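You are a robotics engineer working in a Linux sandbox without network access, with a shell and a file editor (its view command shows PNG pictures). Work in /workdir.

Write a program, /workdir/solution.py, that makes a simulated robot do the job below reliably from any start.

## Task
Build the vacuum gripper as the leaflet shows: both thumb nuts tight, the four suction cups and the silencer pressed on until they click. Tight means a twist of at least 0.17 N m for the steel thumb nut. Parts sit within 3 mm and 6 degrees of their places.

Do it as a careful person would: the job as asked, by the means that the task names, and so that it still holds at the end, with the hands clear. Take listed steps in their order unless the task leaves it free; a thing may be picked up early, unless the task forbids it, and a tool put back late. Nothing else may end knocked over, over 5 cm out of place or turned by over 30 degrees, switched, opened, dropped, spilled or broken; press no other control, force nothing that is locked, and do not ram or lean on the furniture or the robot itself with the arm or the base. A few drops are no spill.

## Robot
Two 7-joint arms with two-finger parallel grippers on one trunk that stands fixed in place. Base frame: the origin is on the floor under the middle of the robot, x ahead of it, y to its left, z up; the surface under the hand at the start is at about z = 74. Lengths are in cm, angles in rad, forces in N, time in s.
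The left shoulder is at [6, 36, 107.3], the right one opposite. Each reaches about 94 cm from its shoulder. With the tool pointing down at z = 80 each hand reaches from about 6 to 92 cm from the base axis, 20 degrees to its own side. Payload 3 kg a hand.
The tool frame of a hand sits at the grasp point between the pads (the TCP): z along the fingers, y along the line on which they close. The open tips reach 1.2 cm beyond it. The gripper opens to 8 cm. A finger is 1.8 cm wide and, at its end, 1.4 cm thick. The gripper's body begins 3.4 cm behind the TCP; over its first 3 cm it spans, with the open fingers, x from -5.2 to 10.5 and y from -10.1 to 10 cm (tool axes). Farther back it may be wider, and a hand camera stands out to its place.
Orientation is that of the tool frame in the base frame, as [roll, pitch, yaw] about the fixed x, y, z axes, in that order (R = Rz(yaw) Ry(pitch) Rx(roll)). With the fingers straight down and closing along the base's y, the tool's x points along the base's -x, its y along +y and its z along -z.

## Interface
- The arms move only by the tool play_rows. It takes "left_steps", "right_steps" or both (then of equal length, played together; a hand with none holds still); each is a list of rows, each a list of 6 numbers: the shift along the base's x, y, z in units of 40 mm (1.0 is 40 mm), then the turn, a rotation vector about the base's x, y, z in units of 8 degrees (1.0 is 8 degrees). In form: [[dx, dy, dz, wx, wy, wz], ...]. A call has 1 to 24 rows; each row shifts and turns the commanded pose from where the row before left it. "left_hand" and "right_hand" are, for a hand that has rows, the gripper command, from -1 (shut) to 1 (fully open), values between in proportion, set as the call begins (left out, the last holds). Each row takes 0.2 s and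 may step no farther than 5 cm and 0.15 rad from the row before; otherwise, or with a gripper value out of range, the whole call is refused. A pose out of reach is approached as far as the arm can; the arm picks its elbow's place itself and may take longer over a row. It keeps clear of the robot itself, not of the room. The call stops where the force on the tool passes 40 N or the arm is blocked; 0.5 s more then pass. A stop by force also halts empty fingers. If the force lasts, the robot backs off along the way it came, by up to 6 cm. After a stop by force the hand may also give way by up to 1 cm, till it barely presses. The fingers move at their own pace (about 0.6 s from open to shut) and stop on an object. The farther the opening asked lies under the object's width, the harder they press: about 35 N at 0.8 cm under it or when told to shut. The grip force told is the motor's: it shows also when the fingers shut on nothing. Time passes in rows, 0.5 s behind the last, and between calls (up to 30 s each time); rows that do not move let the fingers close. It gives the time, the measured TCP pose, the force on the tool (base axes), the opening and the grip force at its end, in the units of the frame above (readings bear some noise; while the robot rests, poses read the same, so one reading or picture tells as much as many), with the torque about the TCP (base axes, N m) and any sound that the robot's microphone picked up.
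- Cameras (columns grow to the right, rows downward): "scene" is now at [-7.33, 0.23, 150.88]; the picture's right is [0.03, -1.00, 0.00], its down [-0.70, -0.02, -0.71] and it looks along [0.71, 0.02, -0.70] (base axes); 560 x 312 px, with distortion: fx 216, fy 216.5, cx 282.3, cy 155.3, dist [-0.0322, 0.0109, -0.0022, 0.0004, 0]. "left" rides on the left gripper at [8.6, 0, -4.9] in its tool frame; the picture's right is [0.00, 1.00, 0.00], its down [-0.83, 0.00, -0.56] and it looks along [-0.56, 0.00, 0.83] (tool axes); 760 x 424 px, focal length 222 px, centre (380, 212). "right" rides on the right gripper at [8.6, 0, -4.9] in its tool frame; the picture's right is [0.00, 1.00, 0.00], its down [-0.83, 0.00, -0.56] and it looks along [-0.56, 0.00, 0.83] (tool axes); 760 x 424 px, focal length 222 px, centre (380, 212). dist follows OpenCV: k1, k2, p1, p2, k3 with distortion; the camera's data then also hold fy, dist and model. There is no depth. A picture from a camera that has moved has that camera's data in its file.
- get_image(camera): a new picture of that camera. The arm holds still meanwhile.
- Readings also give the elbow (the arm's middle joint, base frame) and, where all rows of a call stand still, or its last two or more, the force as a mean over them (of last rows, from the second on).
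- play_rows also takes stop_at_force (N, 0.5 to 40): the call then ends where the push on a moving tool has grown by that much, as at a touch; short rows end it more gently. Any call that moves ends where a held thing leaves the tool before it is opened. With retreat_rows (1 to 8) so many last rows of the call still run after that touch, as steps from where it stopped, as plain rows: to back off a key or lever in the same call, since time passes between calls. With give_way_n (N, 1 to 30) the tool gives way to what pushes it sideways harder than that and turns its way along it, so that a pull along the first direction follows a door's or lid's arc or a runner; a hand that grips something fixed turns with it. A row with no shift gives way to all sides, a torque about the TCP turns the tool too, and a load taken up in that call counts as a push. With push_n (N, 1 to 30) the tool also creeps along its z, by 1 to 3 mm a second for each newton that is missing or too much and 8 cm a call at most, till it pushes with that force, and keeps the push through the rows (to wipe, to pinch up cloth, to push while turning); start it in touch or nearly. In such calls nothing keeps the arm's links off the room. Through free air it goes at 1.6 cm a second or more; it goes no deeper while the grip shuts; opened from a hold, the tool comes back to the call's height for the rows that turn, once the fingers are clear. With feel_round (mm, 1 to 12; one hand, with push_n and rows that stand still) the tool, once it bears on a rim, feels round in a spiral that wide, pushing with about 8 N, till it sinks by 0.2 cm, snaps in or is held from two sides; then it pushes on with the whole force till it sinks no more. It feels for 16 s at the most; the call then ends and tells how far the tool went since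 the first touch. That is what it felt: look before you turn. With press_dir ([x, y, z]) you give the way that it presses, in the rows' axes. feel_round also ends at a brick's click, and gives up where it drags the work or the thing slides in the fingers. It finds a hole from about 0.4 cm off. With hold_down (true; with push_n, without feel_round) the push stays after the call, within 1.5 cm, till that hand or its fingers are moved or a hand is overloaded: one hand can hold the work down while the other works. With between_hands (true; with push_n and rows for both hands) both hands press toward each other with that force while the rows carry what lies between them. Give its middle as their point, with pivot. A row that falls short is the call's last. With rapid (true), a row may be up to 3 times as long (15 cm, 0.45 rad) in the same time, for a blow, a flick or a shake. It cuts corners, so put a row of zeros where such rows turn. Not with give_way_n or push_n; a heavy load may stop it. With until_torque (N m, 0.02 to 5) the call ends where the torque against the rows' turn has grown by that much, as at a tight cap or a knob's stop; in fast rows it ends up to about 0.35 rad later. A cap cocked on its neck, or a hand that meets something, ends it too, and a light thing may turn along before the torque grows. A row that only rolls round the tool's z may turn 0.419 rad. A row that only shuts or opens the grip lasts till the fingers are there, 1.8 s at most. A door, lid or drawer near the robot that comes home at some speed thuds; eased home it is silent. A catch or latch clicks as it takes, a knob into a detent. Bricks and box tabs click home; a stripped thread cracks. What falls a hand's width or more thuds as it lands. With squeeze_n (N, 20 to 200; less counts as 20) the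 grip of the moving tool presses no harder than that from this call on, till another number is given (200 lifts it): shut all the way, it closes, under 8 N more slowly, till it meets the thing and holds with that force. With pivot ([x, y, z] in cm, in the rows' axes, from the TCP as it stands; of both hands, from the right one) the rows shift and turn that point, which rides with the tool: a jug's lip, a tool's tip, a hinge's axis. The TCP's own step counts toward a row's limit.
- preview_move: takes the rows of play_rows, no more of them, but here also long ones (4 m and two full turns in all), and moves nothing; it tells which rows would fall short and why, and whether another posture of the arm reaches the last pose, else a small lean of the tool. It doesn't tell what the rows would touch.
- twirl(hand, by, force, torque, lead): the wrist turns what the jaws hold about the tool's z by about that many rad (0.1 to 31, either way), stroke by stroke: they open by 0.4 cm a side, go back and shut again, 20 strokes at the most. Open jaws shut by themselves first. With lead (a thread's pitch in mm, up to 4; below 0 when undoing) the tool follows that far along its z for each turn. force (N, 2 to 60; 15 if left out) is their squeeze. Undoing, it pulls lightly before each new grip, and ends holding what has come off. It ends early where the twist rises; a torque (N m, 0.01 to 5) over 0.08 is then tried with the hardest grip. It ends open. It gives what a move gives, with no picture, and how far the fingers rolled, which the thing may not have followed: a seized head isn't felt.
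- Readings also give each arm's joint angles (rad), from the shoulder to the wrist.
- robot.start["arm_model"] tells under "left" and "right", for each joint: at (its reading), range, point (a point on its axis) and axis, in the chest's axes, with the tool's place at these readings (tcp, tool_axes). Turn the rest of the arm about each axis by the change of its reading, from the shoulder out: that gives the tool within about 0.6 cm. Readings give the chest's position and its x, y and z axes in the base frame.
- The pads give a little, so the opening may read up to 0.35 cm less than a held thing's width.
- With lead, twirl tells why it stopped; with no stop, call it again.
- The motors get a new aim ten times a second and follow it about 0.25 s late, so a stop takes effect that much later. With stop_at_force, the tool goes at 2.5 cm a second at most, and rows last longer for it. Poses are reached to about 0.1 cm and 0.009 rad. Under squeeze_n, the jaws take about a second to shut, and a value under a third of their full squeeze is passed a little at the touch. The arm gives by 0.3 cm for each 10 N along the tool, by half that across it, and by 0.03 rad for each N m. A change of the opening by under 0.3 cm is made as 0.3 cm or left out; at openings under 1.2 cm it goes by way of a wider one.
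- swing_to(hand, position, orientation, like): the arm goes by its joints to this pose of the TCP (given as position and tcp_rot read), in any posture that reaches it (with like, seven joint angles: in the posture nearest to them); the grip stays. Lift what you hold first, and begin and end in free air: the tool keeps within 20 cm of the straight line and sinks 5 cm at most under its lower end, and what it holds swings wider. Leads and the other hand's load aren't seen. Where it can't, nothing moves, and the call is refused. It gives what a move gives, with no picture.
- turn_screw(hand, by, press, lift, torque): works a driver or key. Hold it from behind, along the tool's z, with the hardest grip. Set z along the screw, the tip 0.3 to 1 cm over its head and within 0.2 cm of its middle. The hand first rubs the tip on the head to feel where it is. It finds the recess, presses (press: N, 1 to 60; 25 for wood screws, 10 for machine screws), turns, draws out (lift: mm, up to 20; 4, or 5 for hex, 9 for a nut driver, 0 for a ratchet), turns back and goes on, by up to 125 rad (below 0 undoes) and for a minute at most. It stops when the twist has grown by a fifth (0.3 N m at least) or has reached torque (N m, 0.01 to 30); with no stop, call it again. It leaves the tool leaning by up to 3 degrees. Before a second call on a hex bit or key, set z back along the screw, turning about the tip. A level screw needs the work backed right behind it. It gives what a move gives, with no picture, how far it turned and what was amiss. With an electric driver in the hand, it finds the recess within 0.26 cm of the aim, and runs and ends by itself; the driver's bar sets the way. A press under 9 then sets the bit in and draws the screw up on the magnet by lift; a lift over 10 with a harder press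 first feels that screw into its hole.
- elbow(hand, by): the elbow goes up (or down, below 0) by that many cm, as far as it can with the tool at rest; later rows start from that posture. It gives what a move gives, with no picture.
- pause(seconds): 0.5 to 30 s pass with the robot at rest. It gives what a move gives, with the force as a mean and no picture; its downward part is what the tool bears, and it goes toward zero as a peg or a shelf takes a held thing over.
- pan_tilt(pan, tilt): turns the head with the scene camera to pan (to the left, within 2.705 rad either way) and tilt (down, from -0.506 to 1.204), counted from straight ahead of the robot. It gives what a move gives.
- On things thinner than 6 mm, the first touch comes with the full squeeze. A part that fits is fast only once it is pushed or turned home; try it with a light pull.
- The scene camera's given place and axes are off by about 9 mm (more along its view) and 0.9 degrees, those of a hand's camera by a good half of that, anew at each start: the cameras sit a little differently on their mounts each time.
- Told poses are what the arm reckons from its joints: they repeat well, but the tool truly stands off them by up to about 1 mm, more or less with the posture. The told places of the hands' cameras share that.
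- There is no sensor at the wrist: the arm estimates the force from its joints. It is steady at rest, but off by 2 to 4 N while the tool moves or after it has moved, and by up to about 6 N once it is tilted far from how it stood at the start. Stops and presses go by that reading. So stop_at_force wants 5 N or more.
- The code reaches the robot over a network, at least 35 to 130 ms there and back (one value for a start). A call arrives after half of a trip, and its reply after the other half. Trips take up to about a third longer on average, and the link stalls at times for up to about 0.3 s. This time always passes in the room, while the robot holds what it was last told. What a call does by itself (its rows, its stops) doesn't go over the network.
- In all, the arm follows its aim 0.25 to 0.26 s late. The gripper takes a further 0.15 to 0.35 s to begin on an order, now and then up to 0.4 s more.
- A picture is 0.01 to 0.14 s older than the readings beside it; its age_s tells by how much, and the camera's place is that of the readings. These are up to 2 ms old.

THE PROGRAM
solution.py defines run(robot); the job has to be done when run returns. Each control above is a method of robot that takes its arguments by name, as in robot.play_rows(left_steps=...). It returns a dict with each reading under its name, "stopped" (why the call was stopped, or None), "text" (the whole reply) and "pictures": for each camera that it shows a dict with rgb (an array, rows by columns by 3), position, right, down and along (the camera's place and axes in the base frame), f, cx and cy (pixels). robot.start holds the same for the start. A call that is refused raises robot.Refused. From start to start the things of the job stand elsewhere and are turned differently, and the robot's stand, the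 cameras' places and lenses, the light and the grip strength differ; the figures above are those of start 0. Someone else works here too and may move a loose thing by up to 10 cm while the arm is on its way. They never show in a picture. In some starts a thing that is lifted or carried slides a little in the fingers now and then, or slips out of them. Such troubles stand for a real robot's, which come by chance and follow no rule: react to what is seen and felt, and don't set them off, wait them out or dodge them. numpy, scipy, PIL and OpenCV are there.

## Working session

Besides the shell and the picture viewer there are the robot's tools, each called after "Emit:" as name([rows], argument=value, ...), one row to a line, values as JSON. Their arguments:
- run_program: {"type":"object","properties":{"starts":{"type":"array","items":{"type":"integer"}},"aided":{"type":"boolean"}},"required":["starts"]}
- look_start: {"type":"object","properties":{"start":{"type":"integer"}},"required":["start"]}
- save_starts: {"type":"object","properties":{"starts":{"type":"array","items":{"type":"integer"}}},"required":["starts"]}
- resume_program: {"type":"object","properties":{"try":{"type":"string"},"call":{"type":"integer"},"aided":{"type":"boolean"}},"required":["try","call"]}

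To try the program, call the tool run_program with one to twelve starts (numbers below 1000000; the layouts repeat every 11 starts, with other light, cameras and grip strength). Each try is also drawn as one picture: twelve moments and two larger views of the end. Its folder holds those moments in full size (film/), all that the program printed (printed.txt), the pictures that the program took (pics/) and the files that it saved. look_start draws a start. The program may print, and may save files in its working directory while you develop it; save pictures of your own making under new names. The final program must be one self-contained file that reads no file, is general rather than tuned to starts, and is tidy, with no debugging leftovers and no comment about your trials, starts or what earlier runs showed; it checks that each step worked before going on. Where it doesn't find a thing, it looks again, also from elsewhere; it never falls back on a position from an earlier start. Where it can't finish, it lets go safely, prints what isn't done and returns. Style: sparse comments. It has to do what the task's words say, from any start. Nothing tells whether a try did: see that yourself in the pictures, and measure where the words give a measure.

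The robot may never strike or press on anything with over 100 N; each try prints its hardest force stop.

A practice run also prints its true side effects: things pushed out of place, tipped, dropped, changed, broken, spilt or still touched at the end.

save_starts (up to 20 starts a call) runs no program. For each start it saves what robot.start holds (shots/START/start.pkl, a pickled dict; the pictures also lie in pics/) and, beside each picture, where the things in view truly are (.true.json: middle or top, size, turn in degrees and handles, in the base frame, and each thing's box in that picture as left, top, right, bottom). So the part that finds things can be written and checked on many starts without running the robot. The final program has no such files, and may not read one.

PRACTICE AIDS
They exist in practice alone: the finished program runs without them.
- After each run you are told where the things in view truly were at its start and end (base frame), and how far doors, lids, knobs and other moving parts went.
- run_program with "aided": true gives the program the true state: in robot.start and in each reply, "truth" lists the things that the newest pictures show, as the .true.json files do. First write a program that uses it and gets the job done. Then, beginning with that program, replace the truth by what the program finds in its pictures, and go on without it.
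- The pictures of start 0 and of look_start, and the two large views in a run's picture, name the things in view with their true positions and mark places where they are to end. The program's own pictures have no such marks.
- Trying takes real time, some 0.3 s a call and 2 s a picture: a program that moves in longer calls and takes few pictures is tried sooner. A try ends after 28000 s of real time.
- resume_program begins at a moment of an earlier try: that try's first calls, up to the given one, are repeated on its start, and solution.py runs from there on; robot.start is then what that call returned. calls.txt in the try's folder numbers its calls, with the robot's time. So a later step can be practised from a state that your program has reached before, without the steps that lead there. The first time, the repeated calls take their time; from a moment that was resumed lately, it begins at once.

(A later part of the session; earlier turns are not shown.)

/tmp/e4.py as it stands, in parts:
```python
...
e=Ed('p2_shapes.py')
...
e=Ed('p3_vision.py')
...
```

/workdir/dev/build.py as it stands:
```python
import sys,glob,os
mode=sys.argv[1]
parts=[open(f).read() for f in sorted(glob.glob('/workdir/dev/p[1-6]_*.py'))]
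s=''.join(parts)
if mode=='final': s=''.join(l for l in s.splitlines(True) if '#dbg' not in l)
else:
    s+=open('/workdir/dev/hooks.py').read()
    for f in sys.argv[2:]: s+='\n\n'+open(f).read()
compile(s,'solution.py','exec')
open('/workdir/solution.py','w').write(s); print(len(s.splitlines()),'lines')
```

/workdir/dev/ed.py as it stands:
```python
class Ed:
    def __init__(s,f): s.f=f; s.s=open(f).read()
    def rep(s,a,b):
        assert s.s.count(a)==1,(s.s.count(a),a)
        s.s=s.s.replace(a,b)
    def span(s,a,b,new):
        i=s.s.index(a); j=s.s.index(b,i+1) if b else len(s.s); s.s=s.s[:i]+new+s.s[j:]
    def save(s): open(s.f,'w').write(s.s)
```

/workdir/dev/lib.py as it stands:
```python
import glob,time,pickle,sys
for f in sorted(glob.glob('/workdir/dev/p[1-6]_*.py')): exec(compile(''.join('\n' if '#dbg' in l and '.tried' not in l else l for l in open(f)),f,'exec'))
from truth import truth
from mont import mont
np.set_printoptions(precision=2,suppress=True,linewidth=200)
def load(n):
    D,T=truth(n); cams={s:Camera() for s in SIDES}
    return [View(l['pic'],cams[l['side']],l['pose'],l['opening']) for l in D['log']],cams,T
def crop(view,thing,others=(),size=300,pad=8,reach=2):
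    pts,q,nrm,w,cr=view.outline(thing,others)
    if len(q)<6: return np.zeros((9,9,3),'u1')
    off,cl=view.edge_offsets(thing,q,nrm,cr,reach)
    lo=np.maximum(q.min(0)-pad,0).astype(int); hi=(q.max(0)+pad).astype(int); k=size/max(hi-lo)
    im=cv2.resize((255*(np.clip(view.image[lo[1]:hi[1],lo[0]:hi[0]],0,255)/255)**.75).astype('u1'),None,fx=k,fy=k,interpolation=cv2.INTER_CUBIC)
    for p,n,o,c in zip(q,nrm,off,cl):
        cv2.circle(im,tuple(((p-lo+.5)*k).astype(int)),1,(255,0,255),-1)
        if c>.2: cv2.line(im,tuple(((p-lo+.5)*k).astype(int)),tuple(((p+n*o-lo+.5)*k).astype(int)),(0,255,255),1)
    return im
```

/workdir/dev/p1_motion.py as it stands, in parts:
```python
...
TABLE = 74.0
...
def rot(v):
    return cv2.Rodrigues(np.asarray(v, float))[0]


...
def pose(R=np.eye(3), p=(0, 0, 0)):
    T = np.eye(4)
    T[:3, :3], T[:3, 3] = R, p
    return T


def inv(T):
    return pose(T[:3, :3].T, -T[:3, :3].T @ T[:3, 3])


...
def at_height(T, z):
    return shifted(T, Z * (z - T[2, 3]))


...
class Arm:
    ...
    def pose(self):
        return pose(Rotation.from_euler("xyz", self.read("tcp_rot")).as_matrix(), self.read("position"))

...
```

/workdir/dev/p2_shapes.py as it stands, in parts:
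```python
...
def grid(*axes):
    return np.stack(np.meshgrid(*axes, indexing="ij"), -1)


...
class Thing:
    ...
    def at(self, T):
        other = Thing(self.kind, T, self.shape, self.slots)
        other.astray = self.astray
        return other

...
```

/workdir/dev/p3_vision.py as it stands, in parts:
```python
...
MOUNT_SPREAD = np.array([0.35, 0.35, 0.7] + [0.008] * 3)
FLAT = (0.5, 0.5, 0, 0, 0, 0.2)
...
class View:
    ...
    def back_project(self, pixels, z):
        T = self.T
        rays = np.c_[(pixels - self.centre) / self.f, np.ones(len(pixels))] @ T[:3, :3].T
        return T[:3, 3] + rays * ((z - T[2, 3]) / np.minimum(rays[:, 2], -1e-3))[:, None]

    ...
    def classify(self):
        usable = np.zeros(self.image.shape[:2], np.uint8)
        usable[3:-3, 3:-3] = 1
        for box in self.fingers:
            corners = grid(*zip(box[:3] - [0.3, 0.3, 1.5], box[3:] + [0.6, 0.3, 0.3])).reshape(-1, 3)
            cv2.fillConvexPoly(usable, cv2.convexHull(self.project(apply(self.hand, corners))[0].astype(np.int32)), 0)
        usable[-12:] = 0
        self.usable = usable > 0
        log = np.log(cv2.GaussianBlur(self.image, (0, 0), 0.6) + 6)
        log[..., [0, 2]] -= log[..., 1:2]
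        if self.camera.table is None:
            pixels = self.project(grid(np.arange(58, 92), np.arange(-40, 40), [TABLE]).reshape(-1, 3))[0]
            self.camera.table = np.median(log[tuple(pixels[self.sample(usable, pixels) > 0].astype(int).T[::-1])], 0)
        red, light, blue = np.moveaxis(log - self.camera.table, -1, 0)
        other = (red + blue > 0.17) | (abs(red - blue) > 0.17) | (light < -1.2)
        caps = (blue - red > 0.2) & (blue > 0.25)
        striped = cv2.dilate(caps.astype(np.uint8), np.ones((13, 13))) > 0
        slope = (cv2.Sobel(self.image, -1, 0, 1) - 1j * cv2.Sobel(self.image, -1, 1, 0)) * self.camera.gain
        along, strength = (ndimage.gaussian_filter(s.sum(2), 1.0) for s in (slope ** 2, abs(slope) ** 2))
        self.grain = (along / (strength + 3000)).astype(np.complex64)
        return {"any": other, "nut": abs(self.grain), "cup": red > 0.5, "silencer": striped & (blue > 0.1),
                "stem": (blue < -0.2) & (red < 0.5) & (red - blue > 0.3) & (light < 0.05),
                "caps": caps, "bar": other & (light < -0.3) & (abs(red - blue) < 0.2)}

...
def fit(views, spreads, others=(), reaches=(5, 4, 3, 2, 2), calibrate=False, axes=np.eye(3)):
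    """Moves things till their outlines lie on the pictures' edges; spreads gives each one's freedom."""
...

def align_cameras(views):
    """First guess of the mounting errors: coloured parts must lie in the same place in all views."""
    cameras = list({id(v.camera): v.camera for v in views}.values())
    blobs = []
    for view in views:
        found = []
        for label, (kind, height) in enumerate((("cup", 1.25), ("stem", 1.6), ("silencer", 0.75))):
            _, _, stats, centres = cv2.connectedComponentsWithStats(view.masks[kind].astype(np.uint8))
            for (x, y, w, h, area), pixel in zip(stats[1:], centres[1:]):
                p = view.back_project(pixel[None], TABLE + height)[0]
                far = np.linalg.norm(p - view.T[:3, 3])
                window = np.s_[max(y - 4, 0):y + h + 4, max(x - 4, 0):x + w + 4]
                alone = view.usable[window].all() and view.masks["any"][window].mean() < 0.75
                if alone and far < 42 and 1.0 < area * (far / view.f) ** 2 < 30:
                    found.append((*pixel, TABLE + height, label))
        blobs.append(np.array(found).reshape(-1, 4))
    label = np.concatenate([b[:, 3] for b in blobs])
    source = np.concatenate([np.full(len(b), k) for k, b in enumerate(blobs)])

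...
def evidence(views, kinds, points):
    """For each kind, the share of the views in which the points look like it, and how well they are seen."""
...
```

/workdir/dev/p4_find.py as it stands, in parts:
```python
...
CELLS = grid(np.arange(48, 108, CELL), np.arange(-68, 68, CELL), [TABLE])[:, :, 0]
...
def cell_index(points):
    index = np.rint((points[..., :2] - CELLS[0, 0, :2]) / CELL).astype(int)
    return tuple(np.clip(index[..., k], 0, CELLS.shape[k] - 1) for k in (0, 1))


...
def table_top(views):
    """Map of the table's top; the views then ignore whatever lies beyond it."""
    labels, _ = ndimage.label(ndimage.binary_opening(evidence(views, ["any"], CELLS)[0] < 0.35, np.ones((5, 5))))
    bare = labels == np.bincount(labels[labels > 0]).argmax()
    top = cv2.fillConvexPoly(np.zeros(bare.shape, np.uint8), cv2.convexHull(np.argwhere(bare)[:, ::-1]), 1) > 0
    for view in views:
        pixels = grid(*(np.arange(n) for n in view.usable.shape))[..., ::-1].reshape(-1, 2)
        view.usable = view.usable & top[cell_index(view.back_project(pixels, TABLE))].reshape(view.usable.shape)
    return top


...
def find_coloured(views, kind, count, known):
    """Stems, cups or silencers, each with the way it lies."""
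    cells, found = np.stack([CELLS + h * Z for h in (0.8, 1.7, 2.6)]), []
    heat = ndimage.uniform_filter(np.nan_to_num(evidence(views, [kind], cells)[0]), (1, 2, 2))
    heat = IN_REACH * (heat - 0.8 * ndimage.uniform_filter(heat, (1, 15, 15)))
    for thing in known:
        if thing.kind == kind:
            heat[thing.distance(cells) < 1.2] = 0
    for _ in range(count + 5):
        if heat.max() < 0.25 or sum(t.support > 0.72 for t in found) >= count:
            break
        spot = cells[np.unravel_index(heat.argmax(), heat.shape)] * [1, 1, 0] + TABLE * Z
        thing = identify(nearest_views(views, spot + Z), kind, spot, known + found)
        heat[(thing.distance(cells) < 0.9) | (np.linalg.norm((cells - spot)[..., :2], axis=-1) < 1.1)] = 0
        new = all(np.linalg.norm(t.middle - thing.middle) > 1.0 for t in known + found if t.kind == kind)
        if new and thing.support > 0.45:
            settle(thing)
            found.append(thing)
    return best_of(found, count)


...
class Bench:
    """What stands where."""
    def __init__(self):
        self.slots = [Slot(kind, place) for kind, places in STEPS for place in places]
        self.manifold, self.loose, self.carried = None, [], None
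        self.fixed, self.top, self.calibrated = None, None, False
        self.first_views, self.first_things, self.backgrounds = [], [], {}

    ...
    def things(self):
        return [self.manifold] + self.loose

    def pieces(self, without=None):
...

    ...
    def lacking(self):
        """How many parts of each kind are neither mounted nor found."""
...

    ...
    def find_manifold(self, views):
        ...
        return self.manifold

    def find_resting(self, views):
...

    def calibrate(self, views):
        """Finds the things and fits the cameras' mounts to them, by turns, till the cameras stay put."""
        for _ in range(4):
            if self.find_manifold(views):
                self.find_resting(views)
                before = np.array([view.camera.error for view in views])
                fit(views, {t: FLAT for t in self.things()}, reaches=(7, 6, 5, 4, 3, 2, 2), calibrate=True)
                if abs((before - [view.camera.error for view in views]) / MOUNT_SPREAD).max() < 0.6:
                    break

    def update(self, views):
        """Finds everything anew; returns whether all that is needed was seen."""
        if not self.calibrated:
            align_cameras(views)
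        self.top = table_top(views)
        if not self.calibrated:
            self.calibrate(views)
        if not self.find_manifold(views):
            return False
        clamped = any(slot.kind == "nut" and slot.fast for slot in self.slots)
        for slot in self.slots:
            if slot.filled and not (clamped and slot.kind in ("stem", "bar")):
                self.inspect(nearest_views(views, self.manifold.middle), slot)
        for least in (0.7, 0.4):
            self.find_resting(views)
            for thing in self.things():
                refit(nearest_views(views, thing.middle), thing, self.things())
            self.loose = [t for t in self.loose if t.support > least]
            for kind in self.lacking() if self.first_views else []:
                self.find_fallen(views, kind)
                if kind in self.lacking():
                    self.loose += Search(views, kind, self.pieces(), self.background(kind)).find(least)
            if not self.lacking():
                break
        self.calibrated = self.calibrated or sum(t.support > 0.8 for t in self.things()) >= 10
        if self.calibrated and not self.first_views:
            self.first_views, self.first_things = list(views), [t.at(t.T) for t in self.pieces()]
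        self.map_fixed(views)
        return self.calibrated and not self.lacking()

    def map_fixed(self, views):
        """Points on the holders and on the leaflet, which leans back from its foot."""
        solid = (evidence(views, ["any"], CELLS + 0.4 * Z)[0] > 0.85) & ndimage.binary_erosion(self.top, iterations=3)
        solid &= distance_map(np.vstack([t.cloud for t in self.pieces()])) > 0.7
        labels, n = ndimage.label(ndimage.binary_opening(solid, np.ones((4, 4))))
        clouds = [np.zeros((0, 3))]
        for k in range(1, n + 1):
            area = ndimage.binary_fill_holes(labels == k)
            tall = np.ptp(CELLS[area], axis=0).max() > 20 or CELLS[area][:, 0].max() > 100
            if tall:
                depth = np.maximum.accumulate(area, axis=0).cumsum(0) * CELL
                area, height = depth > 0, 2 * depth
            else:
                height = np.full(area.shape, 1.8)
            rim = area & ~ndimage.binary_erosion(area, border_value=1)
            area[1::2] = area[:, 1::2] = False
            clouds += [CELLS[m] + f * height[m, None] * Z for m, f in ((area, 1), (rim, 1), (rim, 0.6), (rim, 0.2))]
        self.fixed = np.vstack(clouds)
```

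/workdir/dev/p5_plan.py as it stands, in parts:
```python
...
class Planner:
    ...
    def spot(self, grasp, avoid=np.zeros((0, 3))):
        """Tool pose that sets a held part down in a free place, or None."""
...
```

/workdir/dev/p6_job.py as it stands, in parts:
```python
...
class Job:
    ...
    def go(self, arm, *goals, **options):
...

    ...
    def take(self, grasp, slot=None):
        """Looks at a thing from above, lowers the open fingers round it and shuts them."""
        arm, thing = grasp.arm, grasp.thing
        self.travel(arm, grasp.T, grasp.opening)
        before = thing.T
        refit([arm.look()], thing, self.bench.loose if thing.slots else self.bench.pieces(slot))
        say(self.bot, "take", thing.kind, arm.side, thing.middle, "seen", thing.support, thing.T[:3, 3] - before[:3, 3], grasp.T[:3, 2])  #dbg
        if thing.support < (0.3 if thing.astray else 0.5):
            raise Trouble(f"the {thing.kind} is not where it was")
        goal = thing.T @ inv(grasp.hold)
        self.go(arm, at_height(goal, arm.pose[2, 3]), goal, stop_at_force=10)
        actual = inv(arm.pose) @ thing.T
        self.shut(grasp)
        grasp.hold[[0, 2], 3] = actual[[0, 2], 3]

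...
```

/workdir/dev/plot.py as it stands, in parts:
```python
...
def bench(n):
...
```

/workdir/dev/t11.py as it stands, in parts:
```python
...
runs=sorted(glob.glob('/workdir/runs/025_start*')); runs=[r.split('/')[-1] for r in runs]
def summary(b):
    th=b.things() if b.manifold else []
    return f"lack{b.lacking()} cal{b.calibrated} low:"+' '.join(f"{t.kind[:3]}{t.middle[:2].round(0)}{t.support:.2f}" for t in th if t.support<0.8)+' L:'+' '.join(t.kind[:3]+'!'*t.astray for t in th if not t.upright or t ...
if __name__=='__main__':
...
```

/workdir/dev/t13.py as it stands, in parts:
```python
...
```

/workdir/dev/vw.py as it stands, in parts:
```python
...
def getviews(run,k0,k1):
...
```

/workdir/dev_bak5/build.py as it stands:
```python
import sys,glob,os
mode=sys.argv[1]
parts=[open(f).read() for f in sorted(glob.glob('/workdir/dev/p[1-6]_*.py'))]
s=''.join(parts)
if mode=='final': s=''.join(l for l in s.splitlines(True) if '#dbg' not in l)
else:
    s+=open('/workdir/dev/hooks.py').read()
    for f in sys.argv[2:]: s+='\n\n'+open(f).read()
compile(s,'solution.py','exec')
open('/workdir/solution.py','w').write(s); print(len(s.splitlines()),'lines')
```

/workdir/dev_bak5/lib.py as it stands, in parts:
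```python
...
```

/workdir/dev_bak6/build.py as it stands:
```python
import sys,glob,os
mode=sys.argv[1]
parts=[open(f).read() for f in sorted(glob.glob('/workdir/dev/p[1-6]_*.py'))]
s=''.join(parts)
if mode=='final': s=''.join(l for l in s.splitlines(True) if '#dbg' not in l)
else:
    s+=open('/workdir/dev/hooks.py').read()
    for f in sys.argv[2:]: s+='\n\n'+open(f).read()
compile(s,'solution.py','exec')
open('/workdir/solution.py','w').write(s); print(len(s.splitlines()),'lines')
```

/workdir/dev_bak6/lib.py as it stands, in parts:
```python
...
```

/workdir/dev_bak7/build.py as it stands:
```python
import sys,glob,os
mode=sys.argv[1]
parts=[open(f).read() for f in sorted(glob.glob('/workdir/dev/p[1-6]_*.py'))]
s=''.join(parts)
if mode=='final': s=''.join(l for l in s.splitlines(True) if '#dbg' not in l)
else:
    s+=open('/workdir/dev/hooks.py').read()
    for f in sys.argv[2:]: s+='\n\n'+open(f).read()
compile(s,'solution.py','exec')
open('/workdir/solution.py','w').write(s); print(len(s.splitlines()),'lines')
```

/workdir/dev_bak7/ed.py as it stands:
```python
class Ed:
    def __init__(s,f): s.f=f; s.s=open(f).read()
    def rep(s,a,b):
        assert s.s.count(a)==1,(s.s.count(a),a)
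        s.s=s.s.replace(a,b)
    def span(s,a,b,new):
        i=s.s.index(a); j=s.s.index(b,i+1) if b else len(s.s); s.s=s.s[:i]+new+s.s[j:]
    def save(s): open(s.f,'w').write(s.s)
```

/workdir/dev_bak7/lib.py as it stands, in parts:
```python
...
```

```bash
cd /workdir/dev; export OMP_NUM_THREADS=1; cat > t15.py <<'E'
from t11 import *
import lib
G=lib.__dict__
rng=np.random.default_rng(int(sys.argv[1]))
_id=G['identify']
def idn(views,kind,spot,known):
    t=_id(views,kind,spot,known)
    if kind=='silencer': print('   spot',spot[:2],'->',t.middle,t.axis,'%.2f %.2f'%(t.support,t.score),flush=True)
    return t
G['identify']=idn
_fit=G['fit']
def fit2(views,spreads,*a,**k):
    if k.get('calibrate'): print('pre',views[0].camera.error*[1,1,1,100,100,100],views[1].camera.error*[1,1,1,100,100,100],' '.join(f"{t.kind[:3]}{t.support:.2f}" for t in spreads),flush=True)
    _fit(views,spreads,*a,**k)
G['fit']=fit2
for run in runs[int(sys.argv[1])%2::2]:
    new=[rng.choice([-1,1],6)*rng.uniform(1,2.2,6)*[.35,.35,.75,.007,.007,.007] for _ in range(2)]
    if run!=sys.argv[2]: continue
    print(np.array(new)*[1,1,1,100,100,100])
    vs,_,_=getviews(run,1,12); errs,th=pickle.load(open(f'/tmp/ref_{run}.pkl','rb')); th=[Thing(*x) for x in th]
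    E=lambda e:pose(rot(e[3:]),e[:3])
    for k,v in enumerate(vs): v.told=v.told@E(errs[k%2])@inv(E(new[k%2]))
    b=Bench(); t0=time.time(); b.update(vs); print(summary(b), b.top.sum())
E
python t15.py 0 025_start26 > /tmp/a.txt 2>&1 & python t15.py 1 025_start25 > /tmp/b.txt 2>&1; wait; cat /tmp/a.txt /tmp/b.txt
```

```text
[[-0.5  -0.59  1.04  1.2  -0.98  1.03]
 [-0.39  0.7  -1.46 -0.9   1.44  0.75]]
   spot [80.   0.4] -> [80.73  1.03 74.75] [-0.8 -0.6 -0. ] 0.43 0.77
   spot [62.  -0.4] -> [61.28 -0.92 75.65] [ 0. -0. -1.] 0.13 0.59
   spot [68.  51.2] -> [68.59 51.52 74.75] [ 1.   -0.09 -0.  ] 0.15 0.27
   spot [71.6 50. ] -> [70.43 51.34 74.75] [-1.   -0.02 -0.  ] 0.13 0.27
   spot [62.  -2.8] -> [61.28 -0.92 75.65] [ 0. -0. -1.] 0.13 0.59
   spot [61.2 51.2] -> [59.13 51.57 74.75] [-1.   -0.04  0.  ] 0.14 0.07
pre [-0.84 -0.24  1.32  2.36 -0.02  1.99] [-0.36  0.48 -1.03 -1.07  1.38  0.79] man0.46 bar0.72 bar0.73 ste0.83 ste0.73 ste0.77 ste0.62 nut0.75 nut0.74 cup0.72 cup0.68 cup0.64 cup0.54
   spot [71.6 51.6] -> [70.19 51.55 74.75] [0.93 0.36 0.  ] 0.23 0.42
   spot [57.6 49.6] -> [56.92 51.72 74.75] [-0.94  0.33 -0.  ] 0.15 0.54
   spot [62.8 51.6] -> [60.79 51.62 74.75] [0.95 0.31 0.  ] 0.21 0.47
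   spot [57.2 50.8] -> [56.56 51.65 74.75] [-0.95  0.31  0.  ] 0.15 0.66
   spot [66.4 51.6] -> [66.81 51.93 74.75] [ 1.   -0.01 -0.  ] 0.26 0.60
   spot [66.4 49.6] -> [66.69 51.65 74.75] [-0.93  0.37  0.  ] 0.17 0.50
pre [-0.53 -0.56  1.04  1.3  -0.89  1.07] [-0.39  0.68 -1.46 -0.95  1.44  0.77] man0.94 bar0.96 bar0.95 ste0.96 ste0.92 ste0.89 ste0.93 nut0.98 nut0.94 cup0.97 cup0.96 cup0.94 cup0.91
   spot [57.6 49.6] -> [56.99 51.6  74.75] [ 0.95  0.32 -0.  ] 0.17 0.59
   spot [71.6 50.4] -> [69.35 51.62 74.75] [0.94 0.34 0.  ] 0.18 0.54
   spot [56.8 50.4] -> [55.6  52.   74.75] [ 1.   -0.01 -0.  ] 0.18 0.62
   spot [62.8 52. ] -> [64.33 51.62 74.75] [0.95 0.3  0.  ] 0.24 0.01
   spot [70.  49.6] -> [69.37 51.64 74.75] [0.94 0.35 0.  ] 0.19 0.50
   spot [58.8 49.6] -> [57.49 51.65 74.75] [-0.95  0.31 -0.  ] 0.18 0.58
   spot [57.6 49.6] -> [56.99 51.6  74.75] [ 0.95  0.32 -0.  ] 0.17 0.59
   spot [71.6 50.4] -> [69.35 51.62 74.75] [0.94 0.34 0.  ] 0.18 0.54
   spot [56.8 50.4] -> [55.6  52.   74.75] [ 1.   -0.01 -0.  ] 0.18 0.62
   spot [62.8 52. ] -> [64.33 51.62 74.75] [0.95 0.3  0.  ] 0.24 0.01
   spot [70.  49.6] -> [69.37 51.64 74.75] [0.94 0.35 0.  ] 0.19 0.50
   spot [58.8 49.6] -> [57.49 51.65 74.75] [-0.95  0.31 -0.  ] 0.18 0.58
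lack{'silencer': 1} calTrue low: L: 39389
[[ 0.47 -0.55  1.63 -1.51 -1.31  1.15]
 [ 0.57 -0.4   1.31 -1.35 -1.21  1.47]]
   spot [ 79.6 -15.6] -> [ 78.98 -14.83  74.75] [ 0.21 -0.98  0.  ] 0.67 0.79
   spot [86.4 48.8] -> [85.18 51.61 74.75] [ 1.    0.03 -0.  ] 0.14 0.17
   spot [81.6 48.8] -> [82.15 51.2  74.75] [-0.95  0.3  -0.  ] 0.10 0.17
   spot [82.8 48.8] -> [82.15 51.2  74.75] [-0.95  0.3  -0.  ] 0.10 0.17
   spot [83.6 50. ] -> [82.94 51.59 74.75] [-1.    0.01  0.  ] 0.12 0.16
   spot [72.  48.8] -> [72.41 49.1  76.67] [ 1.   -0.02 -0.  ] 0.14 0.13
pre [ 0.17 -0.06  1.82 -0.28 -0.27  2.21] [ 0.56 -0.65  1.69 -1.59 -1.19  0.96] man0.41 bar0.69 bar0.54 ste0.79 ste0.63 ste0.66 ste0.62 nut0.80 nut0.54 cup0.68 cup0.66 cup0.63 cup0.62 sil0.67
   spot [81.6 51.6] -> [79.67 51.83 74.75] [-0.93  0.36  0.  ] 0.25 0.36
   spot [85.2 50.4] -> [84.29 52.15 74.75] [-1.    0.01  0.  ] 0.23 0.33
   spot [82.4 49.2] -> [82.22 51.86 74.75] [0.95 0.32 0.  ] 0.19 0.29
   spot [72.8 49.2] -> [70.92 51.9  74.75] [-0.93  0.37  0.  ] 0.21 0.42
   spot [72.4 50.4] -> [70.63 52.21 74.75] [-1.    0.01  0.  ] 0.20 0.48
   spot [59.2 49.2] -> [61.74 51.87 74.75] [ 0.94  0.34 -0.  ] 0.19 0.49
pre [ 0.46 -0.53  1.63 -1.45 -1.28  1.2 ] [ 0.57 -0.39  1.32 -1.3  -1.22  1.48] man0.92 bar0.96 bar0.97 ste0.91 ste0.89 ste0.89 ste0.88 nut0.97 nut0.74 cup0.94 cup0.92 cup0.90 cup0.84
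   spot [81.6 51.6] -> [79.69 51.82 74.75] [-0.93  0.38  0.  ] 0.24 0.37
   spot [55.6 50.8] -> [56.5  51.85 74.75] [0.95 0.32 0.  ] 0.22 0.05
   spot [85.2 50.4] -> [83.56 51.8  74.75] [-0.95  0.32  0.  ] 0.20 0.36
   spot [72.8 49.2] -> [70.25 51.84 74.75] [-0.94  0.35  0.  ] 0.18 0.42
   spot [82.8 49.2] -> [81.97 51.81 74.75] [0.95 0.31 0.  ] 0.18 0.30
   spot [84.8 49.2] -> [83.63 51.78 74.75] [-0.94  0.34 -0.  ] 0.18 0.29
   spot [81.6 51.6] -> [79.69 51.82 74.75] [-0.93  0.38  0.  ] 0.24 0.37
   spot [55.6 50.8] -> [56.5  51.85 74.75] [0.95 0.32 0.  ] 0.22 0.05
   spot [85.2 50.4] -> [83.56 51.8  74.75] [-0.95  0.32  0.  ] 0.20 0.36
   spot [72.8 49.2] -> [70.25 51.84 74.75] [-0.94  0.35  0.  ] 0.18 0.42
   spot [82.8 49.2] -> [81.97 51.81 74.75] [0.95 0.31 0.  ] 0.18 0.30
   spot [84.8 49.2] -> [83.63 51.78 74.75] [-0.94  0.34 -0.  ] 0.18 0.29
lack{'silencer': 1} calTrue low:nut[ 86. -38.]0.76 L: 39436
```

```bash
cd /workdir/dev; export OMP_NUM_THREADS=1; python - <<'E'
from ed import Ed
e=Ed('p3_vision.py')
e.rep("        self.usable = usable > 0\n","        self.usable = self.unhidden = usable > 0\n")
e.save()
e=Ed('p4_find.py')
e.rep('''    labels, _ = ndimage.label(ndimage.binary_opening(evidence(views, ["any"], CELLS)[0] < 0.35''','''    for view in views:
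        view.usable = view.unhidden
    labels, _ = ndimage.label(ndimage.binary_opening(evidence(views, ["any"], CELLS)[0] < 0.35''')
e.rep('''    for view in views:
        pixels = grid(*(np.arange(n) for n in view.usable.shape))[..., ::-1].reshape(-1, 2)
        view.usable = view.usable & top[cell_index(view.back_project(pixels, TABLE))].reshape(view.usable.shape)
''','''    inner = ndimage.binary_erosion(top, border_value=1)
    for view in views:
        pixels = grid(*(np.arange(n) for n in view.usable.shape))[..., ::-1].reshape(-1, 2)
        view.usable = view.usable & inner[cell_index(view.back_project(pixels, TABLE))].reshape(view.usable.shape)
''')
e.rep('''    heat = ndimage.uniform_filter(np.nan_to_num(evidence(views, [kind], cells)[0]), (1, 2, 2))
''','''    share, seen = evidence(views, [kind], cells)
    heat = ndimage.uniform_filter(np.nan_to_num(share) * seen / (seen + 0.15), (1, 2, 2))
''')
e.rep("    for _ in range(count + 5):\n        if heat.max() < 0.25","    for _ in range(count + 8):\n        if heat.max() < 0.22")
e.rep('''        for _ in range(4):
            if self.find_manifold(views):
                self.find_resting(views)
                before = np.array([view.camera.error for view in views])
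                fit(views, {t: FLAT for t in self.things()}, reaches=(7, 6, 5, 4, 3, 2, 2), calibrate=True)
                if abs((before - [view.camera.error for view in views]) / MOUNT_SPREAD).max() < 0.6:
                    break
''','''        align_cameras(views)
        for _ in range(4):
            table_top(views)
            if not self.find_manifold(views):
                break
            self.find_resting(views)
            before = np.array([view.camera.error for view in views])
            fit(views, {t: FLAT for t in self.things()}, reaches=(7, 6, 5, 4, 3, 2, 2), calibrate=True)
            if abs((before - [view.camera.error for view in views]) / MOUNT_SPREAD).max() < 0.6:
                break
''')
e.rep('''        if not self.calibrated:
            align_cameras(views)
        self.top = table_top(views)
        if not self.calibrated:
            self.calibrate(views)
''','''        if not self.calibrated:
            self.calibrate(views)
        self.top = table_top(views)
''')
e.save()
E
(python t13.py 0 > /tmp/a.txt 2>&1 &) ; (python t13.py 1 > /tmp/b.txt 2>&1 &) ; sleep 570; cat /tmp/a.txt /tmp/b.txt
```

```text
025_start22 125s [0.36 0.69 1.57] [ 0.71  0.36 -1.41] resid 0.01 maxd 0.01 lack{} calTrue low: L:sil
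025_start24 60s [-0.4  -0.63 -1.33] [ 0.64  0.51 -0.87] resid 0.0 maxd 0.00 lack{} calTrue low: L:sil
025_start26 238s [-0.5  -0.59  1.04] [-0.39  0.7  -1.46] resid 0.01 maxd 0.00 lack{} calTrue low: L:sil
025_start28 105s [ 0.68 -0.45  0.8 ] [0.43 0.75 1.08] resid 0.05 maxd 0.01 lack{} calTrue low: L:cup sil
025_start23 276s [-0.75  0.48  1.13] [-0.49 -0.68  1.02] resid 0.01 maxd 0.01 lack{} calTrue low: L:sil
025_start25 273s [ 0.47 -0.55  1.63] [ 0.57 -0.4   1.31] resid 0.02 maxd 0.03 lack{} calTrue low:nut[ 86. -38.]0.75 L:sil
```

```bash
cd /workdir/dev; export OMP_NUM_THREADS=1; sleep 420; cat /tmp/a.txt /tmp/b.txt | cut -c1-170; python - <<'E'
from ed import Ed
e=Ed('p4_find.py')
e.rep("        self.fixed, self.top, self.calibrated = None, None, False\n","        self.fixed, self.top, self.untouched = None, None, True\n")
e.rep("        if not self.calibrated:\n            self.calibrate","        if self.untouched:\n            self.calibrate")
e.rep("for kind in self.lacking() if self.first_views else []:","for kind in [] if self.untouched else self.lacking():")
e.span("        self.calibrated = self.calibrated or","    def map_fixed",'''        if self.untouched:
            self.first_views, self.first_things = list(views), [t.at(t.T) for t in self.pieces()]
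        self.map_fixed(views)
        return not self.lacking() and np.mean([t.support for t in self.things()]) > 0.8 * self.untouched

''')
e.save()
e=Ed('p6_job.py')
e.rep('''        goal = thing.T @ inv(grasp.hold)
        self.go(arm, at_height(goal, arm.pose[2, 3]), goal, stop_at_force=10)
''','''        goal, self.bench.untouched = thing.T @ inv(grasp.hold), False
        self.go(arm, at_height(goal, arm.pose[2, 3]), goal, stop_at_force=10)
''')
e.save()
E
sed -i 's/ cal{b.calibrated}//' t11.py
```

```text
025_start22 125s [0.36 0.69 1.57] [ 0.71  0.36 -1.41] resid 0.01 maxd 0.01 lack{} calTrue low: L:sil
025_start24 60s [-0.4  -0.63 -1.33] [ 0.64  0.51 -0.87] resid 0.0 maxd 0.00 lack{} calTrue low: L:sil
025_start26 238s [-0.5  -0.59  1.04] [-0.39  0.7  -1.46] resid 0.01 maxd 0.00 lack{} calTrue low: L:sil
025_start28 105s [ 0.68 -0.45  0.8 ] [0.43 0.75 1.08] resid 0.05 maxd 0.01 lack{} calTrue low: L:cup sil
025_start30 157s [-0.53 -0.61 -1.65] [-0.52 -0.66 -1.39] resid 0.0 maxd 0.00 lack{} calTrue low: L:cup sil
025_start32 163s [0.71 0.76 1.61] [-0.69  0.74 -0.99] resid 0.01 maxd 0.01 lack{} calTrue low: L:sil
025_start23 276s [-0.75  0.48  1.13] [-0.49 -0.68  1.02] resid 0.01 maxd 0.01 lack{} calTrue low: L:sil
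025_start25 273s [ 0.47 -0.55  1.63] [ 0.57 -0.4   1.31] resid 0.02 maxd 0.03 lack{} calTrue low:nut[ 86. -38.]0.75 L:sil
025_start27 134s [-0.38 -0.62  1.52] [0.41 0.69 1.36] resid 0.0 maxd 0.00 lack{} calTrue low:nut[ 90. -39.]0.61 L:sil
025_start29 145s [-0.71 -0.72 -1.17] [-0.44  0.62 -1.47] resid 0.01 maxd 0.02 lack{} calTrue low:cup[ 88. -11.]0.78 nut[ 72. -34.]0.70 L:cup sil
025_start31 88s [-0.36  0.63  1.58] [-0.7  -0.38  1.49] resid 0.02 maxd 0.02 lack{} calTrue low: L:sil
```

```bash
cd /workdir/dev; pkill -f t13.py; python build.py dev
```

```text
1875 lines
```

Emit:
run_program(starts=[31,32,33,29,25,27,23,26], aided=true)

```text
start 31: the program ran to its end; ended at 1100 s after 525 calls; force stops 0; side effects: none; picture: runs/026_start31/film.png
truly, at the start (base frame, cm): gripper manifold middle [81.8, -11.4, 76.2], turned 178.0 degrees; brass cup stem middle [63.7, -8.2, 76.1], turned 17.0 degrees; brass cup stem middle [70.8, -24.2, 76.1], turned 175.0 degrees; brass cup stem middle [83.0, 10.7, 76.1], turned -102.0 degrees; brass cup stem middle [66.0, -2.5, 76.1], turned 173.0 degrees; clamp bar middle [64.7, -17.9, 74.5], turned 81.0 degrees; clamp bar middle [64.2, 1.3, 74.5], turned -2.0 degrees; suction cup middle [61.4, -34.7, 75.1], turned 109.0 degrees; suction cup middle [63.0, -39.4, 75.1], turned 114.0 degrees; suction cup middle [70.2, -10.9, 75.1], turned 0.0 degrees; suction cup middle [86.3, -21.7, 75.1], turned 160.0 degrees; steel thumb nut middle [75.2, -27.7, 74.7], turned 161.0 degrees; steel thumb nut middle [71.4, -20.0, 74.7], turned 33.0 degrees; silencer cartridge middle [81.0, -52.6, 74.7], turned -119.0 degrees; silencer block middle [67.0, -32.0, 74.9], turned -90.0 degrees; stem block middle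 [82.0, 1.0, 74.7], turned -90.0 degrees
truly, at the end (base frame, cm): gripper manifold middle [71.7, -13.3, 76.2], turned 175.0 degrees; brass cup stem middle [77.9, -16.8, 77.1], turned 13.0 degrees; brass cup stem middle [68.7, -16.0, 77.1], turned -154.0 degrees; brass cup stem middle [69.2, -10.3, 77.1], turned -168.0 degrees; brass cup stem middle [78.3, -11.0, 77.1], turned 159.0 degrees; clamp bar middle [73.7, -10.7, 76.3], turned -5.0 degrees; clamp bar middle [73.3, -16.4, 76.3], turned -4.0 degrees; suction cup middle [77.9, -16.8, 79.5], turned 120.0 degrees; suction cup middle [68.7, -16.0, 79.5], turned 110.0 degrees; suction cup middle [78.3, -11.0, 79.5], turned -50.0 degrees; suction cup middle [69.2, -10.3, 79.5], turned 35.0 degrees; steel thumb nut middle [73.3, -16.4, 77.5], turned -92.0 degrees; steel thumb nut middle [73.8, -10.6, 77.5], turned -67.0 degrees; silencer cartridge middle [65.3, -12.8, 76.3], turned 106.0 degrees; silencer block middle [67.0, -32.0, 74.9], turned -90.0 degrees; cup board middle [80.5, -39.0, 74.7], turned -90.0 degrees
Looking again: the right hand did not get there (stopped in row 3 (right hand): the force on the tool changed by as much as was asked; the commanded pose now lies on the row's line, as far along as the tool got)
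Looking again: the fingers did not close on the manifold
Thumb nut: tight, it held a twist of 0.27 N m
Thumb nut: tight, it held a twist of 0.32 N m

start 32: the program ran to its end; ended at 758 s after 403 calls; force stops 0; side effects: none; picture: runs/026_start32/film.png
truly, at the start (base frame, cm): gripper manifold middle [78.8, 13.5, 76.2], turned -110.0 degrees; brass cup stem middle [68.9, 32.7, 76.1], turned -18.0 degrees; brass cup stem middle [58.0, 30.3, 76.1], turned 46.0 degrees; brass cup stem middle [67.7, 21.3, 76.1], turned -172.0 degrees; brass cup stem middle [64.0, 4.2, 76.1], turned -160.0 degrees; clamp bar middle [73.1, 38.6, 74.5], turned -6.0 degrees; clamp bar middle [61.4, 21.0, 74.5], turned -107.0 degrees; suction cup middle [85.2, 0.4, 75.1], turned 168.0 degrees; suction cup middle [63.5, -20.1, 75.1], turned 172.0 degrees; suction cup middle [80.9, -20.4, 75.1], turned 132.0 degrees; suction cup middle [75.5, 1.2, 75.1], turned 31.0 degrees; steel thumb nut middle [89.3, 10.3, 74.7], turned 111.0 degrees; steel thumb nut middle [63.8, -10.9, 74.7], turned 148.0 degrees; silencer cartridge middle [63.0, 12.4, 74.7], turned -80.0 degrees; silencer block middle [67.0, -2.0, 74.9], turned -90.0 degrees; cup board middle [80.5, -9.0, 74.7], turned -90.0 degrees
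truly, at the end (base frame, cm): gripper manifold middle [76.8, 14.0, 76.2], turned -111.0 degrees; brass cup stem middle [78.5, 10.3, 77.1], turned -37.0 degrees; brass cup stem middle [76.4, 21.0, 77.1], turned 40.0 degrees; brass cup stem middle [73.1, 12.4, 77.1], turned 177.0 degrees; clamp bar middle [74.8, 16.7, 76.3], turned -111.0 degrees; clamp bar middle [80.2, 14.7, 76.3], turned -111.0 degrees; suction cup middle [73.1, 12.4, 79.5], turned -83.0 degrees; suction cup middle [81.8, 18.9, 79.5], turned -115.0 degrees; suction cup middle [76.4, 21.0, 79.5], turned -144.0 degrees; suction cup middle [78.5, 10.3, 79.5], turned 33.0 degrees; steel thumb nut middle [74.8, 16.7, 77.5], turned 43.0 degrees; steel thumb nut middle [80.2, 14.6, 77.5], turned 71.0 degrees; silencer cartridge middle [74.5, 8.0, 76.3], turned 162.0 degrees; stem block middle [82.0, 31.0, 74.7], turned -90.0 degrees
Thumb nut: tight, it held a twist of 0.26 N m
Thumb nut: tight, it held a twist of 0.24 N m

start 33: the program ran to its end; ended at 820 s after 425 calls; force stops 0; side effects: none; picture: runs/026_start33/film.png
truly, at the start (base frame, cm): gripper manifold middle [73.6, 6.5, 76.2], turned -94.0 degrees; brass cup stem middle [58.1, 8.5, 76.1], turned 74.0 degrees; brass cup stem middle [86.1, 2.6, 76.1], turned 50.0 degrees; brass cup stem middle [77.2, 34.5, 76.1], turned -14.0 degrees; brass cup stem middle [92.0, -12.2, 76.1], turned -96.0 degrees; clamp bar middle [63.1, 35.3, 74.5], turned 16.0 degrees; clamp bar middle [82.7, 12.1, 74.5], turned -105.0 degrees; suction cup middle [71.3, 20.4, 75.1], turned -26.0 degrees; suction cup middle [64.5, 12.2, 75.1], turned 116.0 degrees; suction cup middle [70.6, -29.8, 75.1], turned 26.0 degrees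; suction cup middle [62.4, -21.5, 75.1], turned 21.0 degrees; steel thumb nut middle [68.9, -14.6, 74.7], turned 30.0 degrees; steel thumb nut middle [60.9, -3.8, 74.7], turned -53.0 degrees; silencer cartridge middle [61.7, 20.8, 74.7], turned -95.0 degrees; silencer block middle [67.0, -7.0, 74.9], turned -90.0 degrees; cup board middle [80.5, -14.0, 74.7], turned -90.0 degrees
truly, at the end (base frame, cm): gripper manifold middle [73.1, 6.5, 76.2], turned -100.0 degrees; brass cup stem middle [75.5, 3.2, 77.1], turned 70.0 degrees; brass cup stem middle [77.0, 12.3, 77.1], turned 64.0 degrees; brass cup stem middle [71.3, 13.3, 77.1], turned -38.0 degrees; brass cup stem middle [69.7, 4.2, 77.1], turned -152.0 degrees; clamp bar middle [76.3, 7.8, 76.3], turned -100.0 degrees; clamp bar middle [70.6, 8.8, 76.3], turned 80.0 degrees; suction cup middle [77.0, 12.3, 79.5], turned 169.0 degrees; suction cup middle [71.3, 13.3, 79.5], turned 169.0 degrees; suction cup middle [69.7, 4.2, 79.5], turned 55.0 degrees; suction cup middle [75.5, 3.2, 79.5], turned 30.0 degrees; steel thumb nut middle [70.6, 8.7, 77.5], turned 68.0 degrees; steel thumb nut middle [76.3, 7.7, 77.5], turned -144.0 degrees; silencer cartridge middle [72.0, 0.2, 76.3], turned -6.0 degrees; stem block middle [82.0, 26.0, 74.7], turned -90.0 degrees
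Thumb nut: tight, it held a twist of 0.24 N m
Thumb nut: tight, it held a twist of 0.22 N m
Looking again: the cup is not where it was

start 29: the program ran to its end; ended at 888 s after 450 calls; force stops 0; side effects: none; picture: runs/026_start29/film.png
truly, at the start (base frame, cm): gripper manifold middle [80.2, 7.0, 76.2], turned -94.0 degrees; brass cup stem middle [67.9, 6.0, 76.1], turned -92.0 degrees; brass cup stem middle [68.5, 11.0, 76.1], turned -11.0 degrees; brass cup stem middle [63.5, 0.4, 76.1], turned 43.0 degrees; brass cup stem middle [70.0, -3.5, 76.1], turned -86.0 degrees; clamp bar middle [87.4, 30.9, 74.5], turned -19.0 degrees; clamp bar middle [68.5, 24.3, 74.5], turned -104.0 degrees; suction cup middle [65.5, -6.5, 75.1], turned 1.0 degrees; suction cup middle [67.5, -20.3, 75.1], turned 108.0 degrees; suction cup middle [71.0, -26.2, 75.1], turned 126.0 degrees; suction cup middle [88.5, -11.2, 75.1], turned 2.0 degrees; steel thumb nut middle [61.8, 5.0, 74.7], turned 97.0 degrees; steel thumb nut middle [71.9, -34.1, 74.7], turned -79.0 degrees; silencer cartridge middle [59.7, -10.1, 74.7], turned -36.0 degrees; stem block middle [82.0, 21.0, 74.7], turned -90.0 degrees; silencer block middle [67.0, -12.0, 74.9], turned -90.0 degrees
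truly, at the end (base frame, cm): gripper manifold middle [72.5, 7.5, 76.2], turned -84.0 degrees; brass cup stem middle [69.0, 13.6, 77.1], turned -91.0 degrees; brass cup stem middle [75.6, 5.0, 77.1], turned -30.0 degrees; brass cup stem middle [69.8, 4.4, 77.1], turned 39.0 degrees; brass cup stem middle [74.7, 14.2, 77.1], turned -73.0 degrees; clamp bar middle [69.5, 9.1, 76.3], turned -85.0 degrees; clamp bar middle [75.2, 9.6, 76.3], turned -84.0 degrees; suction cup middle [69.0, 13.6, 79.5], turned 7.0 degrees; suction cup middle [74.7, 14.2, 79.5], turned -178.0 degrees; suction cup middle [69.8, 4.4, 79.5], turned 148.0 degrees; suction cup middle [75.6, 5.0, 79.5], turned -109.0 degrees; steel thumb nut middle [75.2, 9.6, 77.5], turned 0.0 degrees; steel thumb nut middle [69.4, 9.0, 77.5], turned -39.0 degrees; silencer cartridge middle [73.1, 1.1, 76.3], turned 6.0 degrees
Thumb nut: tight, it held a twist of 0.25 N m
Thumb nut: tight, it held a twist of 0.27 N m

start 25: the program ran to its end; ended at 828 s after 411 calls; force stops 0; side effects: none; picture: runs/026_start25/film.png
truly, at the start (base frame, cm): gripper manifold middle [73.0, 0.2, 76.2], turned -4.0 degrees; brass cup stem middle [90.2, 5.9, 76.1], turned 20.0 degrees; brass cup stem middle [68.8, -13.9, 76.1], turned 17.0 degrees; brass cup stem middle [74.4, 17.3, 76.1], turned 9.0 degrees; brass cup stem middle [85.1, -9.9, 76.1], turned -63.0 degrees; clamp bar middle [61.8, 15.3, 74.5], turned -49.0 degrees; clamp bar middle [59.2, 0.9, 74.5], turned 83.0 degrees; suction cup middle [64.7, -9.9, 75.1], turned -159.0 degrees; suction cup middle [66.0, -27.6, 75.1], turned -160.0 degrees; suction cup middle [80.2, -10.2, 75.1], turned -174.0 degrees; suction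 cup middle [89.9, -8.7, 75.1], turned 54.0 degrees; steel thumb nut middle [86.3, -37.7, 74.7], turned 17.0 degrees; steel thumb nut middle [74.1, -15.5, 74.7], turned 176.0 degrees; silencer cartridge middle [79.4, -14.8, 74.7], turned 12.0 degrees; silencer block middle [67.0, -22.0, 74.9], turned -90.0 degrees; cup board middle [80.5, -29.0, 74.7], turned -90.0 degrees
truly, at the end (base frame, cm): gripper manifold middle [65.6, -0.6, 76.2], turned -27.0 degrees; brass cup stem middle [66.8, -4.4, 77.1], turned 51.0 degrees; brass cup stem middle [61.2, 4.9, 77.1], turned 29.0 degrees; brass cup stem middle [58.6, -0.3, 77.1], turned -16.0 degrees; brass cup stem middle [69.4, 0.8, 77.1], turned -98.0 degrees; clamp bar middle [65.3, 2.8, 76.3], turned -26.0 degrees; clamp bar middle [62.7, -2.3, 76.3], turned 153.0 degrees; suction cup middle [61.2, 4.9, 79.5], turned -117.0 degrees; suction cup middle [58.6, -0.3, 79.5], turned -86.0 degrees; suction cup middle [66.8, -4.4, 79.5], turned 166.0 degrees; suction cup middle [69.4, 0.8, 79.5], turned 125.0 degrees; steel thumb nut middle [62.7, -2.4, 77.5], turned -22.0 degrees; steel thumb nut middle [65.3, 2.8, 77.5], turned -130.0 degrees; silencer cartridge middle [71.3, -3.5, 76.3], turned 163.0 degrees; silencer block middle [67.0, -22.0, 74.9], turned -90.0 degrees; cup board middle [80.5, -29.0, 74.7], turned -90.0 degrees
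Thumb nut: tight, it held a twist of 0.23 N m
Thumb nut: tight, it held a twist of 0.30 N m

start 27: the program ran to its end; ended at 772 s after 411 calls; force stops 0; side effects: none; picture: runs/026_start27/film.png
truly, at the start (base frame, cm): gripper manifold middle [79.2, -20.9, 76.2], turned -66.0 degrees; brass cup stem middle [82.0, 15.7, 76.1], turned 48.0 degrees; brass cup stem middle [68.0, -26.5, 76.1], turned 103.0 degrees; brass cup stem middle [90.2, -24.1, 76.1], turned -97.0 degrees; brass cup stem middle [61.3, -11.8, 76.1], turned -1.0 degrees; clamp bar middle [61.0, -0.9, 74.5], turned 169.0 degrees; clamp bar middle [63.2, 13.9, 74.5], turned 22.0 degrees; suction cup middle [85.3, -7.1, 75.1], turned -120.0 degrees; suction cup middle [68.3, -21.2, 75.1], turned -118.0 degrees; suction cup middle [68.3, -14.9, 75.1], turned -155.0 degrees; suction cup middle [70.4, -45.6, 75.1], turned -106.0 degrees; steel thumb nut middle [89.5, -39.4, 74.7], turned -17.0 degrees; steel thumb nut middle [79.1, -6.9, 74.7], turned -46.0 degrees; silencer cartridge middle [63.5, -17.2, 74.7], turned -90.0 degrees; silencer block middle [67.0, -32.0, 74.9], turned -90.0 degrees; cup board middle [80.5, -39.0, 74.7], turned -90.0 degrees
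truly, at the end (base frame, cm): gripper manifold middle [78.6, -20.9, 76.2], turned -71.0 degrees; brass cup stem middle [82.3, -22.6, 77.1], turned 14.0 degrees; brass cup stem middle [73.8, -15.8, 77.1], turned 106.0 degrees; brass cup stem middle [76.8, -24.5, 77.1], turned -130.0 degrees; brass cup stem middle [79.3, -13.9, 77.1], turned -17.0 degrees; clamp bar middle [75.3, -20.1, 76.3], turned 109.0 degrees; clamp bar middle [80.8, -18.3, 76.3], turned -72.0 degrees; suction cup middle [79.3, -13.9, 79.5], turned -138.0 degrees; suction cup middle [76.8, -24.5, 79.5], turned -87.0 degrees; suction cup middle [82.3, -22.6, 79.5], turned -165.0 degrees; suction cup middle [73.8, -15.8, 79.5], turned -132.0 degrees; steel thumb nut middle [75.3, -20.1, 77.5], turned 42.0 degrees; steel thumb nut middle [80.8, -18.3, 77.5], turned -78.0 degrees; silencer cartridge middle [80.7, -26.9, 76.3], turned 22.0 degrees; silencer block middle [67.0, -32.0, 74.9], turned -90.0 degrees; cup board middle [80.5, -39.0, 74.7], turned -90.0 degrees
Thumb nut: tight, it held a twist of 0.24 N m
Thumb nut: tight, it held a twist of 0.22 N m

start 23: the program ran to its end; ended at 802 s after 401 calls; force stops 0; side effects: none; picture: runs/026_start23/film.png
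truly, at the start (base frame, cm): gripper manifold middle [80.4, 6.4, 76.2], turned -95.0 degrees; brass cup stem middle [86.9, 39.6, 76.1], turned 48.0 degrees; brass cup stem middle [64.8, 12.3, 76.1], turned 97.0 degrees; brass cup stem middle [73.5, 20.8, 76.1], turned 49.0 degrees; brass cup stem middle [62.5, 17.1, 76.1], turned 173.0 degrees; clamp bar middle [59.8, 41.7, 74.5], turned -91.0 degrees; clamp bar middle [65.1, 37.7, 74.5], turned -78.0 degrees; suction cup middle [67.5, 16.3, 75.1], turned 42.0 degrees; suction cup middle [64.7, -18.1, 75.1], turned -76.0 degrees; suction cup middle [65.8, 3.1, 75.1], turned -166.0 degrees; suction cup middle [60.5, -5.2, 75.1], turned -22.0 degrees; steel thumb nut middle [69.5, 28.0, 74.7], turned -128.0 degrees; steel thumb nut middle [89.3, -20.3, 74.7], turned 95.0 degrees; silencer cartridge middle [86.9, 21.0, 74.7], turned -175.0 degrees; silencer block middle [67.0, -2.0, 74.9], turned -90.0 degrees; stem block middle [82.0, 31.0, 74.7], turned -90.0 degrees
truly, at the end (base frame, cm): gripper manifold middle [74.1, 9.1, 76.2], turned -92.0 degrees; brass cup stem middle [71.1, 6.4, 77.1], turned 7.0 degrees; brass cup stem middle [77.3, 15.3, 77.1], turned 105.0 degrees; brass cup stem middle [76.9, 6.2, 77.1], turned 31.0 degrees; brass cup stem middle [71.4, 15.6, 77.1], turned 174.0 degrees; clamp bar middle [71.2, 11.0, 76.3], turned -92.0 degrees; clamp bar middle [77.1, 10.7, 76.3], turned -92.0 degrees; suction cup middle [77.3, 15.3, 79.5], turned 20.0 degrees; suction cup middle [71.1, 6.4, 79.5], turned -53.0 degrees; suction cup middle [71.4, 15.6, 79.5], turned -158.0 degrees; suction cup middle [76.9, 6.2, 79.5], turned -29.0 degrees; steel thumb nut middle [71.3, 11.0, 77.5], turned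 133.0 degrees; steel thumb nut middle [77.1, 10.8, 77.5], turned -2.0 degrees; silencer cartridge middle [73.9, 2.7, 76.3], turned 180.0 degrees; stem block middle [82.0, 31.0, 74.7], turned -90.0 degrees
Thumb nut: tight, it held a twist of 0.25 N m
Thumb nut: tight, it held a twist of 0.24 N m

start 26: the program ran to its end; ended at 662 s after 355 calls; force stops 0; side effects: none; picture: runs/026_start26/film.png
truly, at the start (base frame, cm): gripper manifold middle [61.5, -4.2, 76.2], turned -94.0 degrees; brass cup stem middle [73.6, -12.3, 76.1], turned 90.0 degrees; brass cup stem middle [74.1, 24.3, 76.1], turned 120.0 degrees; brass cup stem middle [60.0, 8.2, 76.1], turned -22.0 degrees; brass cup stem middle [85.1, -10.1, 76.1], turned -45.0 degrees; clamp bar middle [77.2, -4.6, 74.5], turned -1.0 degrees; clamp bar middle [63.1, 19.4, 74.5], turned -116.0 degrees; suction cup middle [72.1, -38.2, 75.1], turned -34.0 degrees; suction cup middle [79.5, -19.9, 75.1], turned 73.0 degrees; suction cup middle [71.8, 2.2, 75.1], turned -174.0 degrees; suction cup middle [60.5, -17.7, 75.1], turned -60.0 degrees; steel thumb nut middle [59.9, -25.6, 74.7], turned -89.0 degrees; steel thumb nut middle [70.0, -16.3, 74.7], turned -109.0 degrees; silencer cartridge middle [81.0, 1.2, 74.7], turned -55.0 degrees; silencer block middle [67.0, -22.0, 74.9], turned -90.0 degrees; stem block middle [82.0, 11.0, 74.7], turned -90.0 degrees
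truly, at the end (base frame, cm): gripper manifold middle [61.4, -4.2, 76.2], turned -94.0 degrees; brass cup stem middle [64.1, -7.2, 77.1], turned 99.0 degrees; brass cup stem middle [59.0, 2.4, 77.1], turned 97.0 degrees; brass cup stem middle [64.8, 2.0, 77.1], turned -30.0 degrees; brass cup stem middle [58.4, -6.7, 77.1], turned -36.0 degrees; clamp bar middle [58.7, -2.1, 76.3], turned 86.0 degrees; clamp bar middle [64.5, -2.6, 76.3], turned -95.0 degrees; suction cup middle [59.0, 2.4, 79.5], turned 9.0 degrees; suction cup middle [64.1, -7.2, 79.5], turned 84.0 degrees; suction cup middle [64.8, 2.0, 79.5], turned 140.0 degrees; suction cup middle [58.4, -6.7, 79.5], turned -59.0 degrees; steel thumb nut middle [64.5, -2.6, 77.5], turned -39.0 degrees; steel thumb nut middle [58.7, -2.2, 77.5], turned -103.0 degrees; silencer cartridge middle [61.0, -10.6, 76.3], turned 176.0 degrees; silencer block middle [67.0, -22.0, 74.9], turned -90.0 degrees; cup board middle [80.5, -29.0, 74.7], turned -90.0 degrees
Thumb nut: tight, it held a twist of 0.24 N m
Thumb nut: tight, it held a twist of 0.24 N m
```

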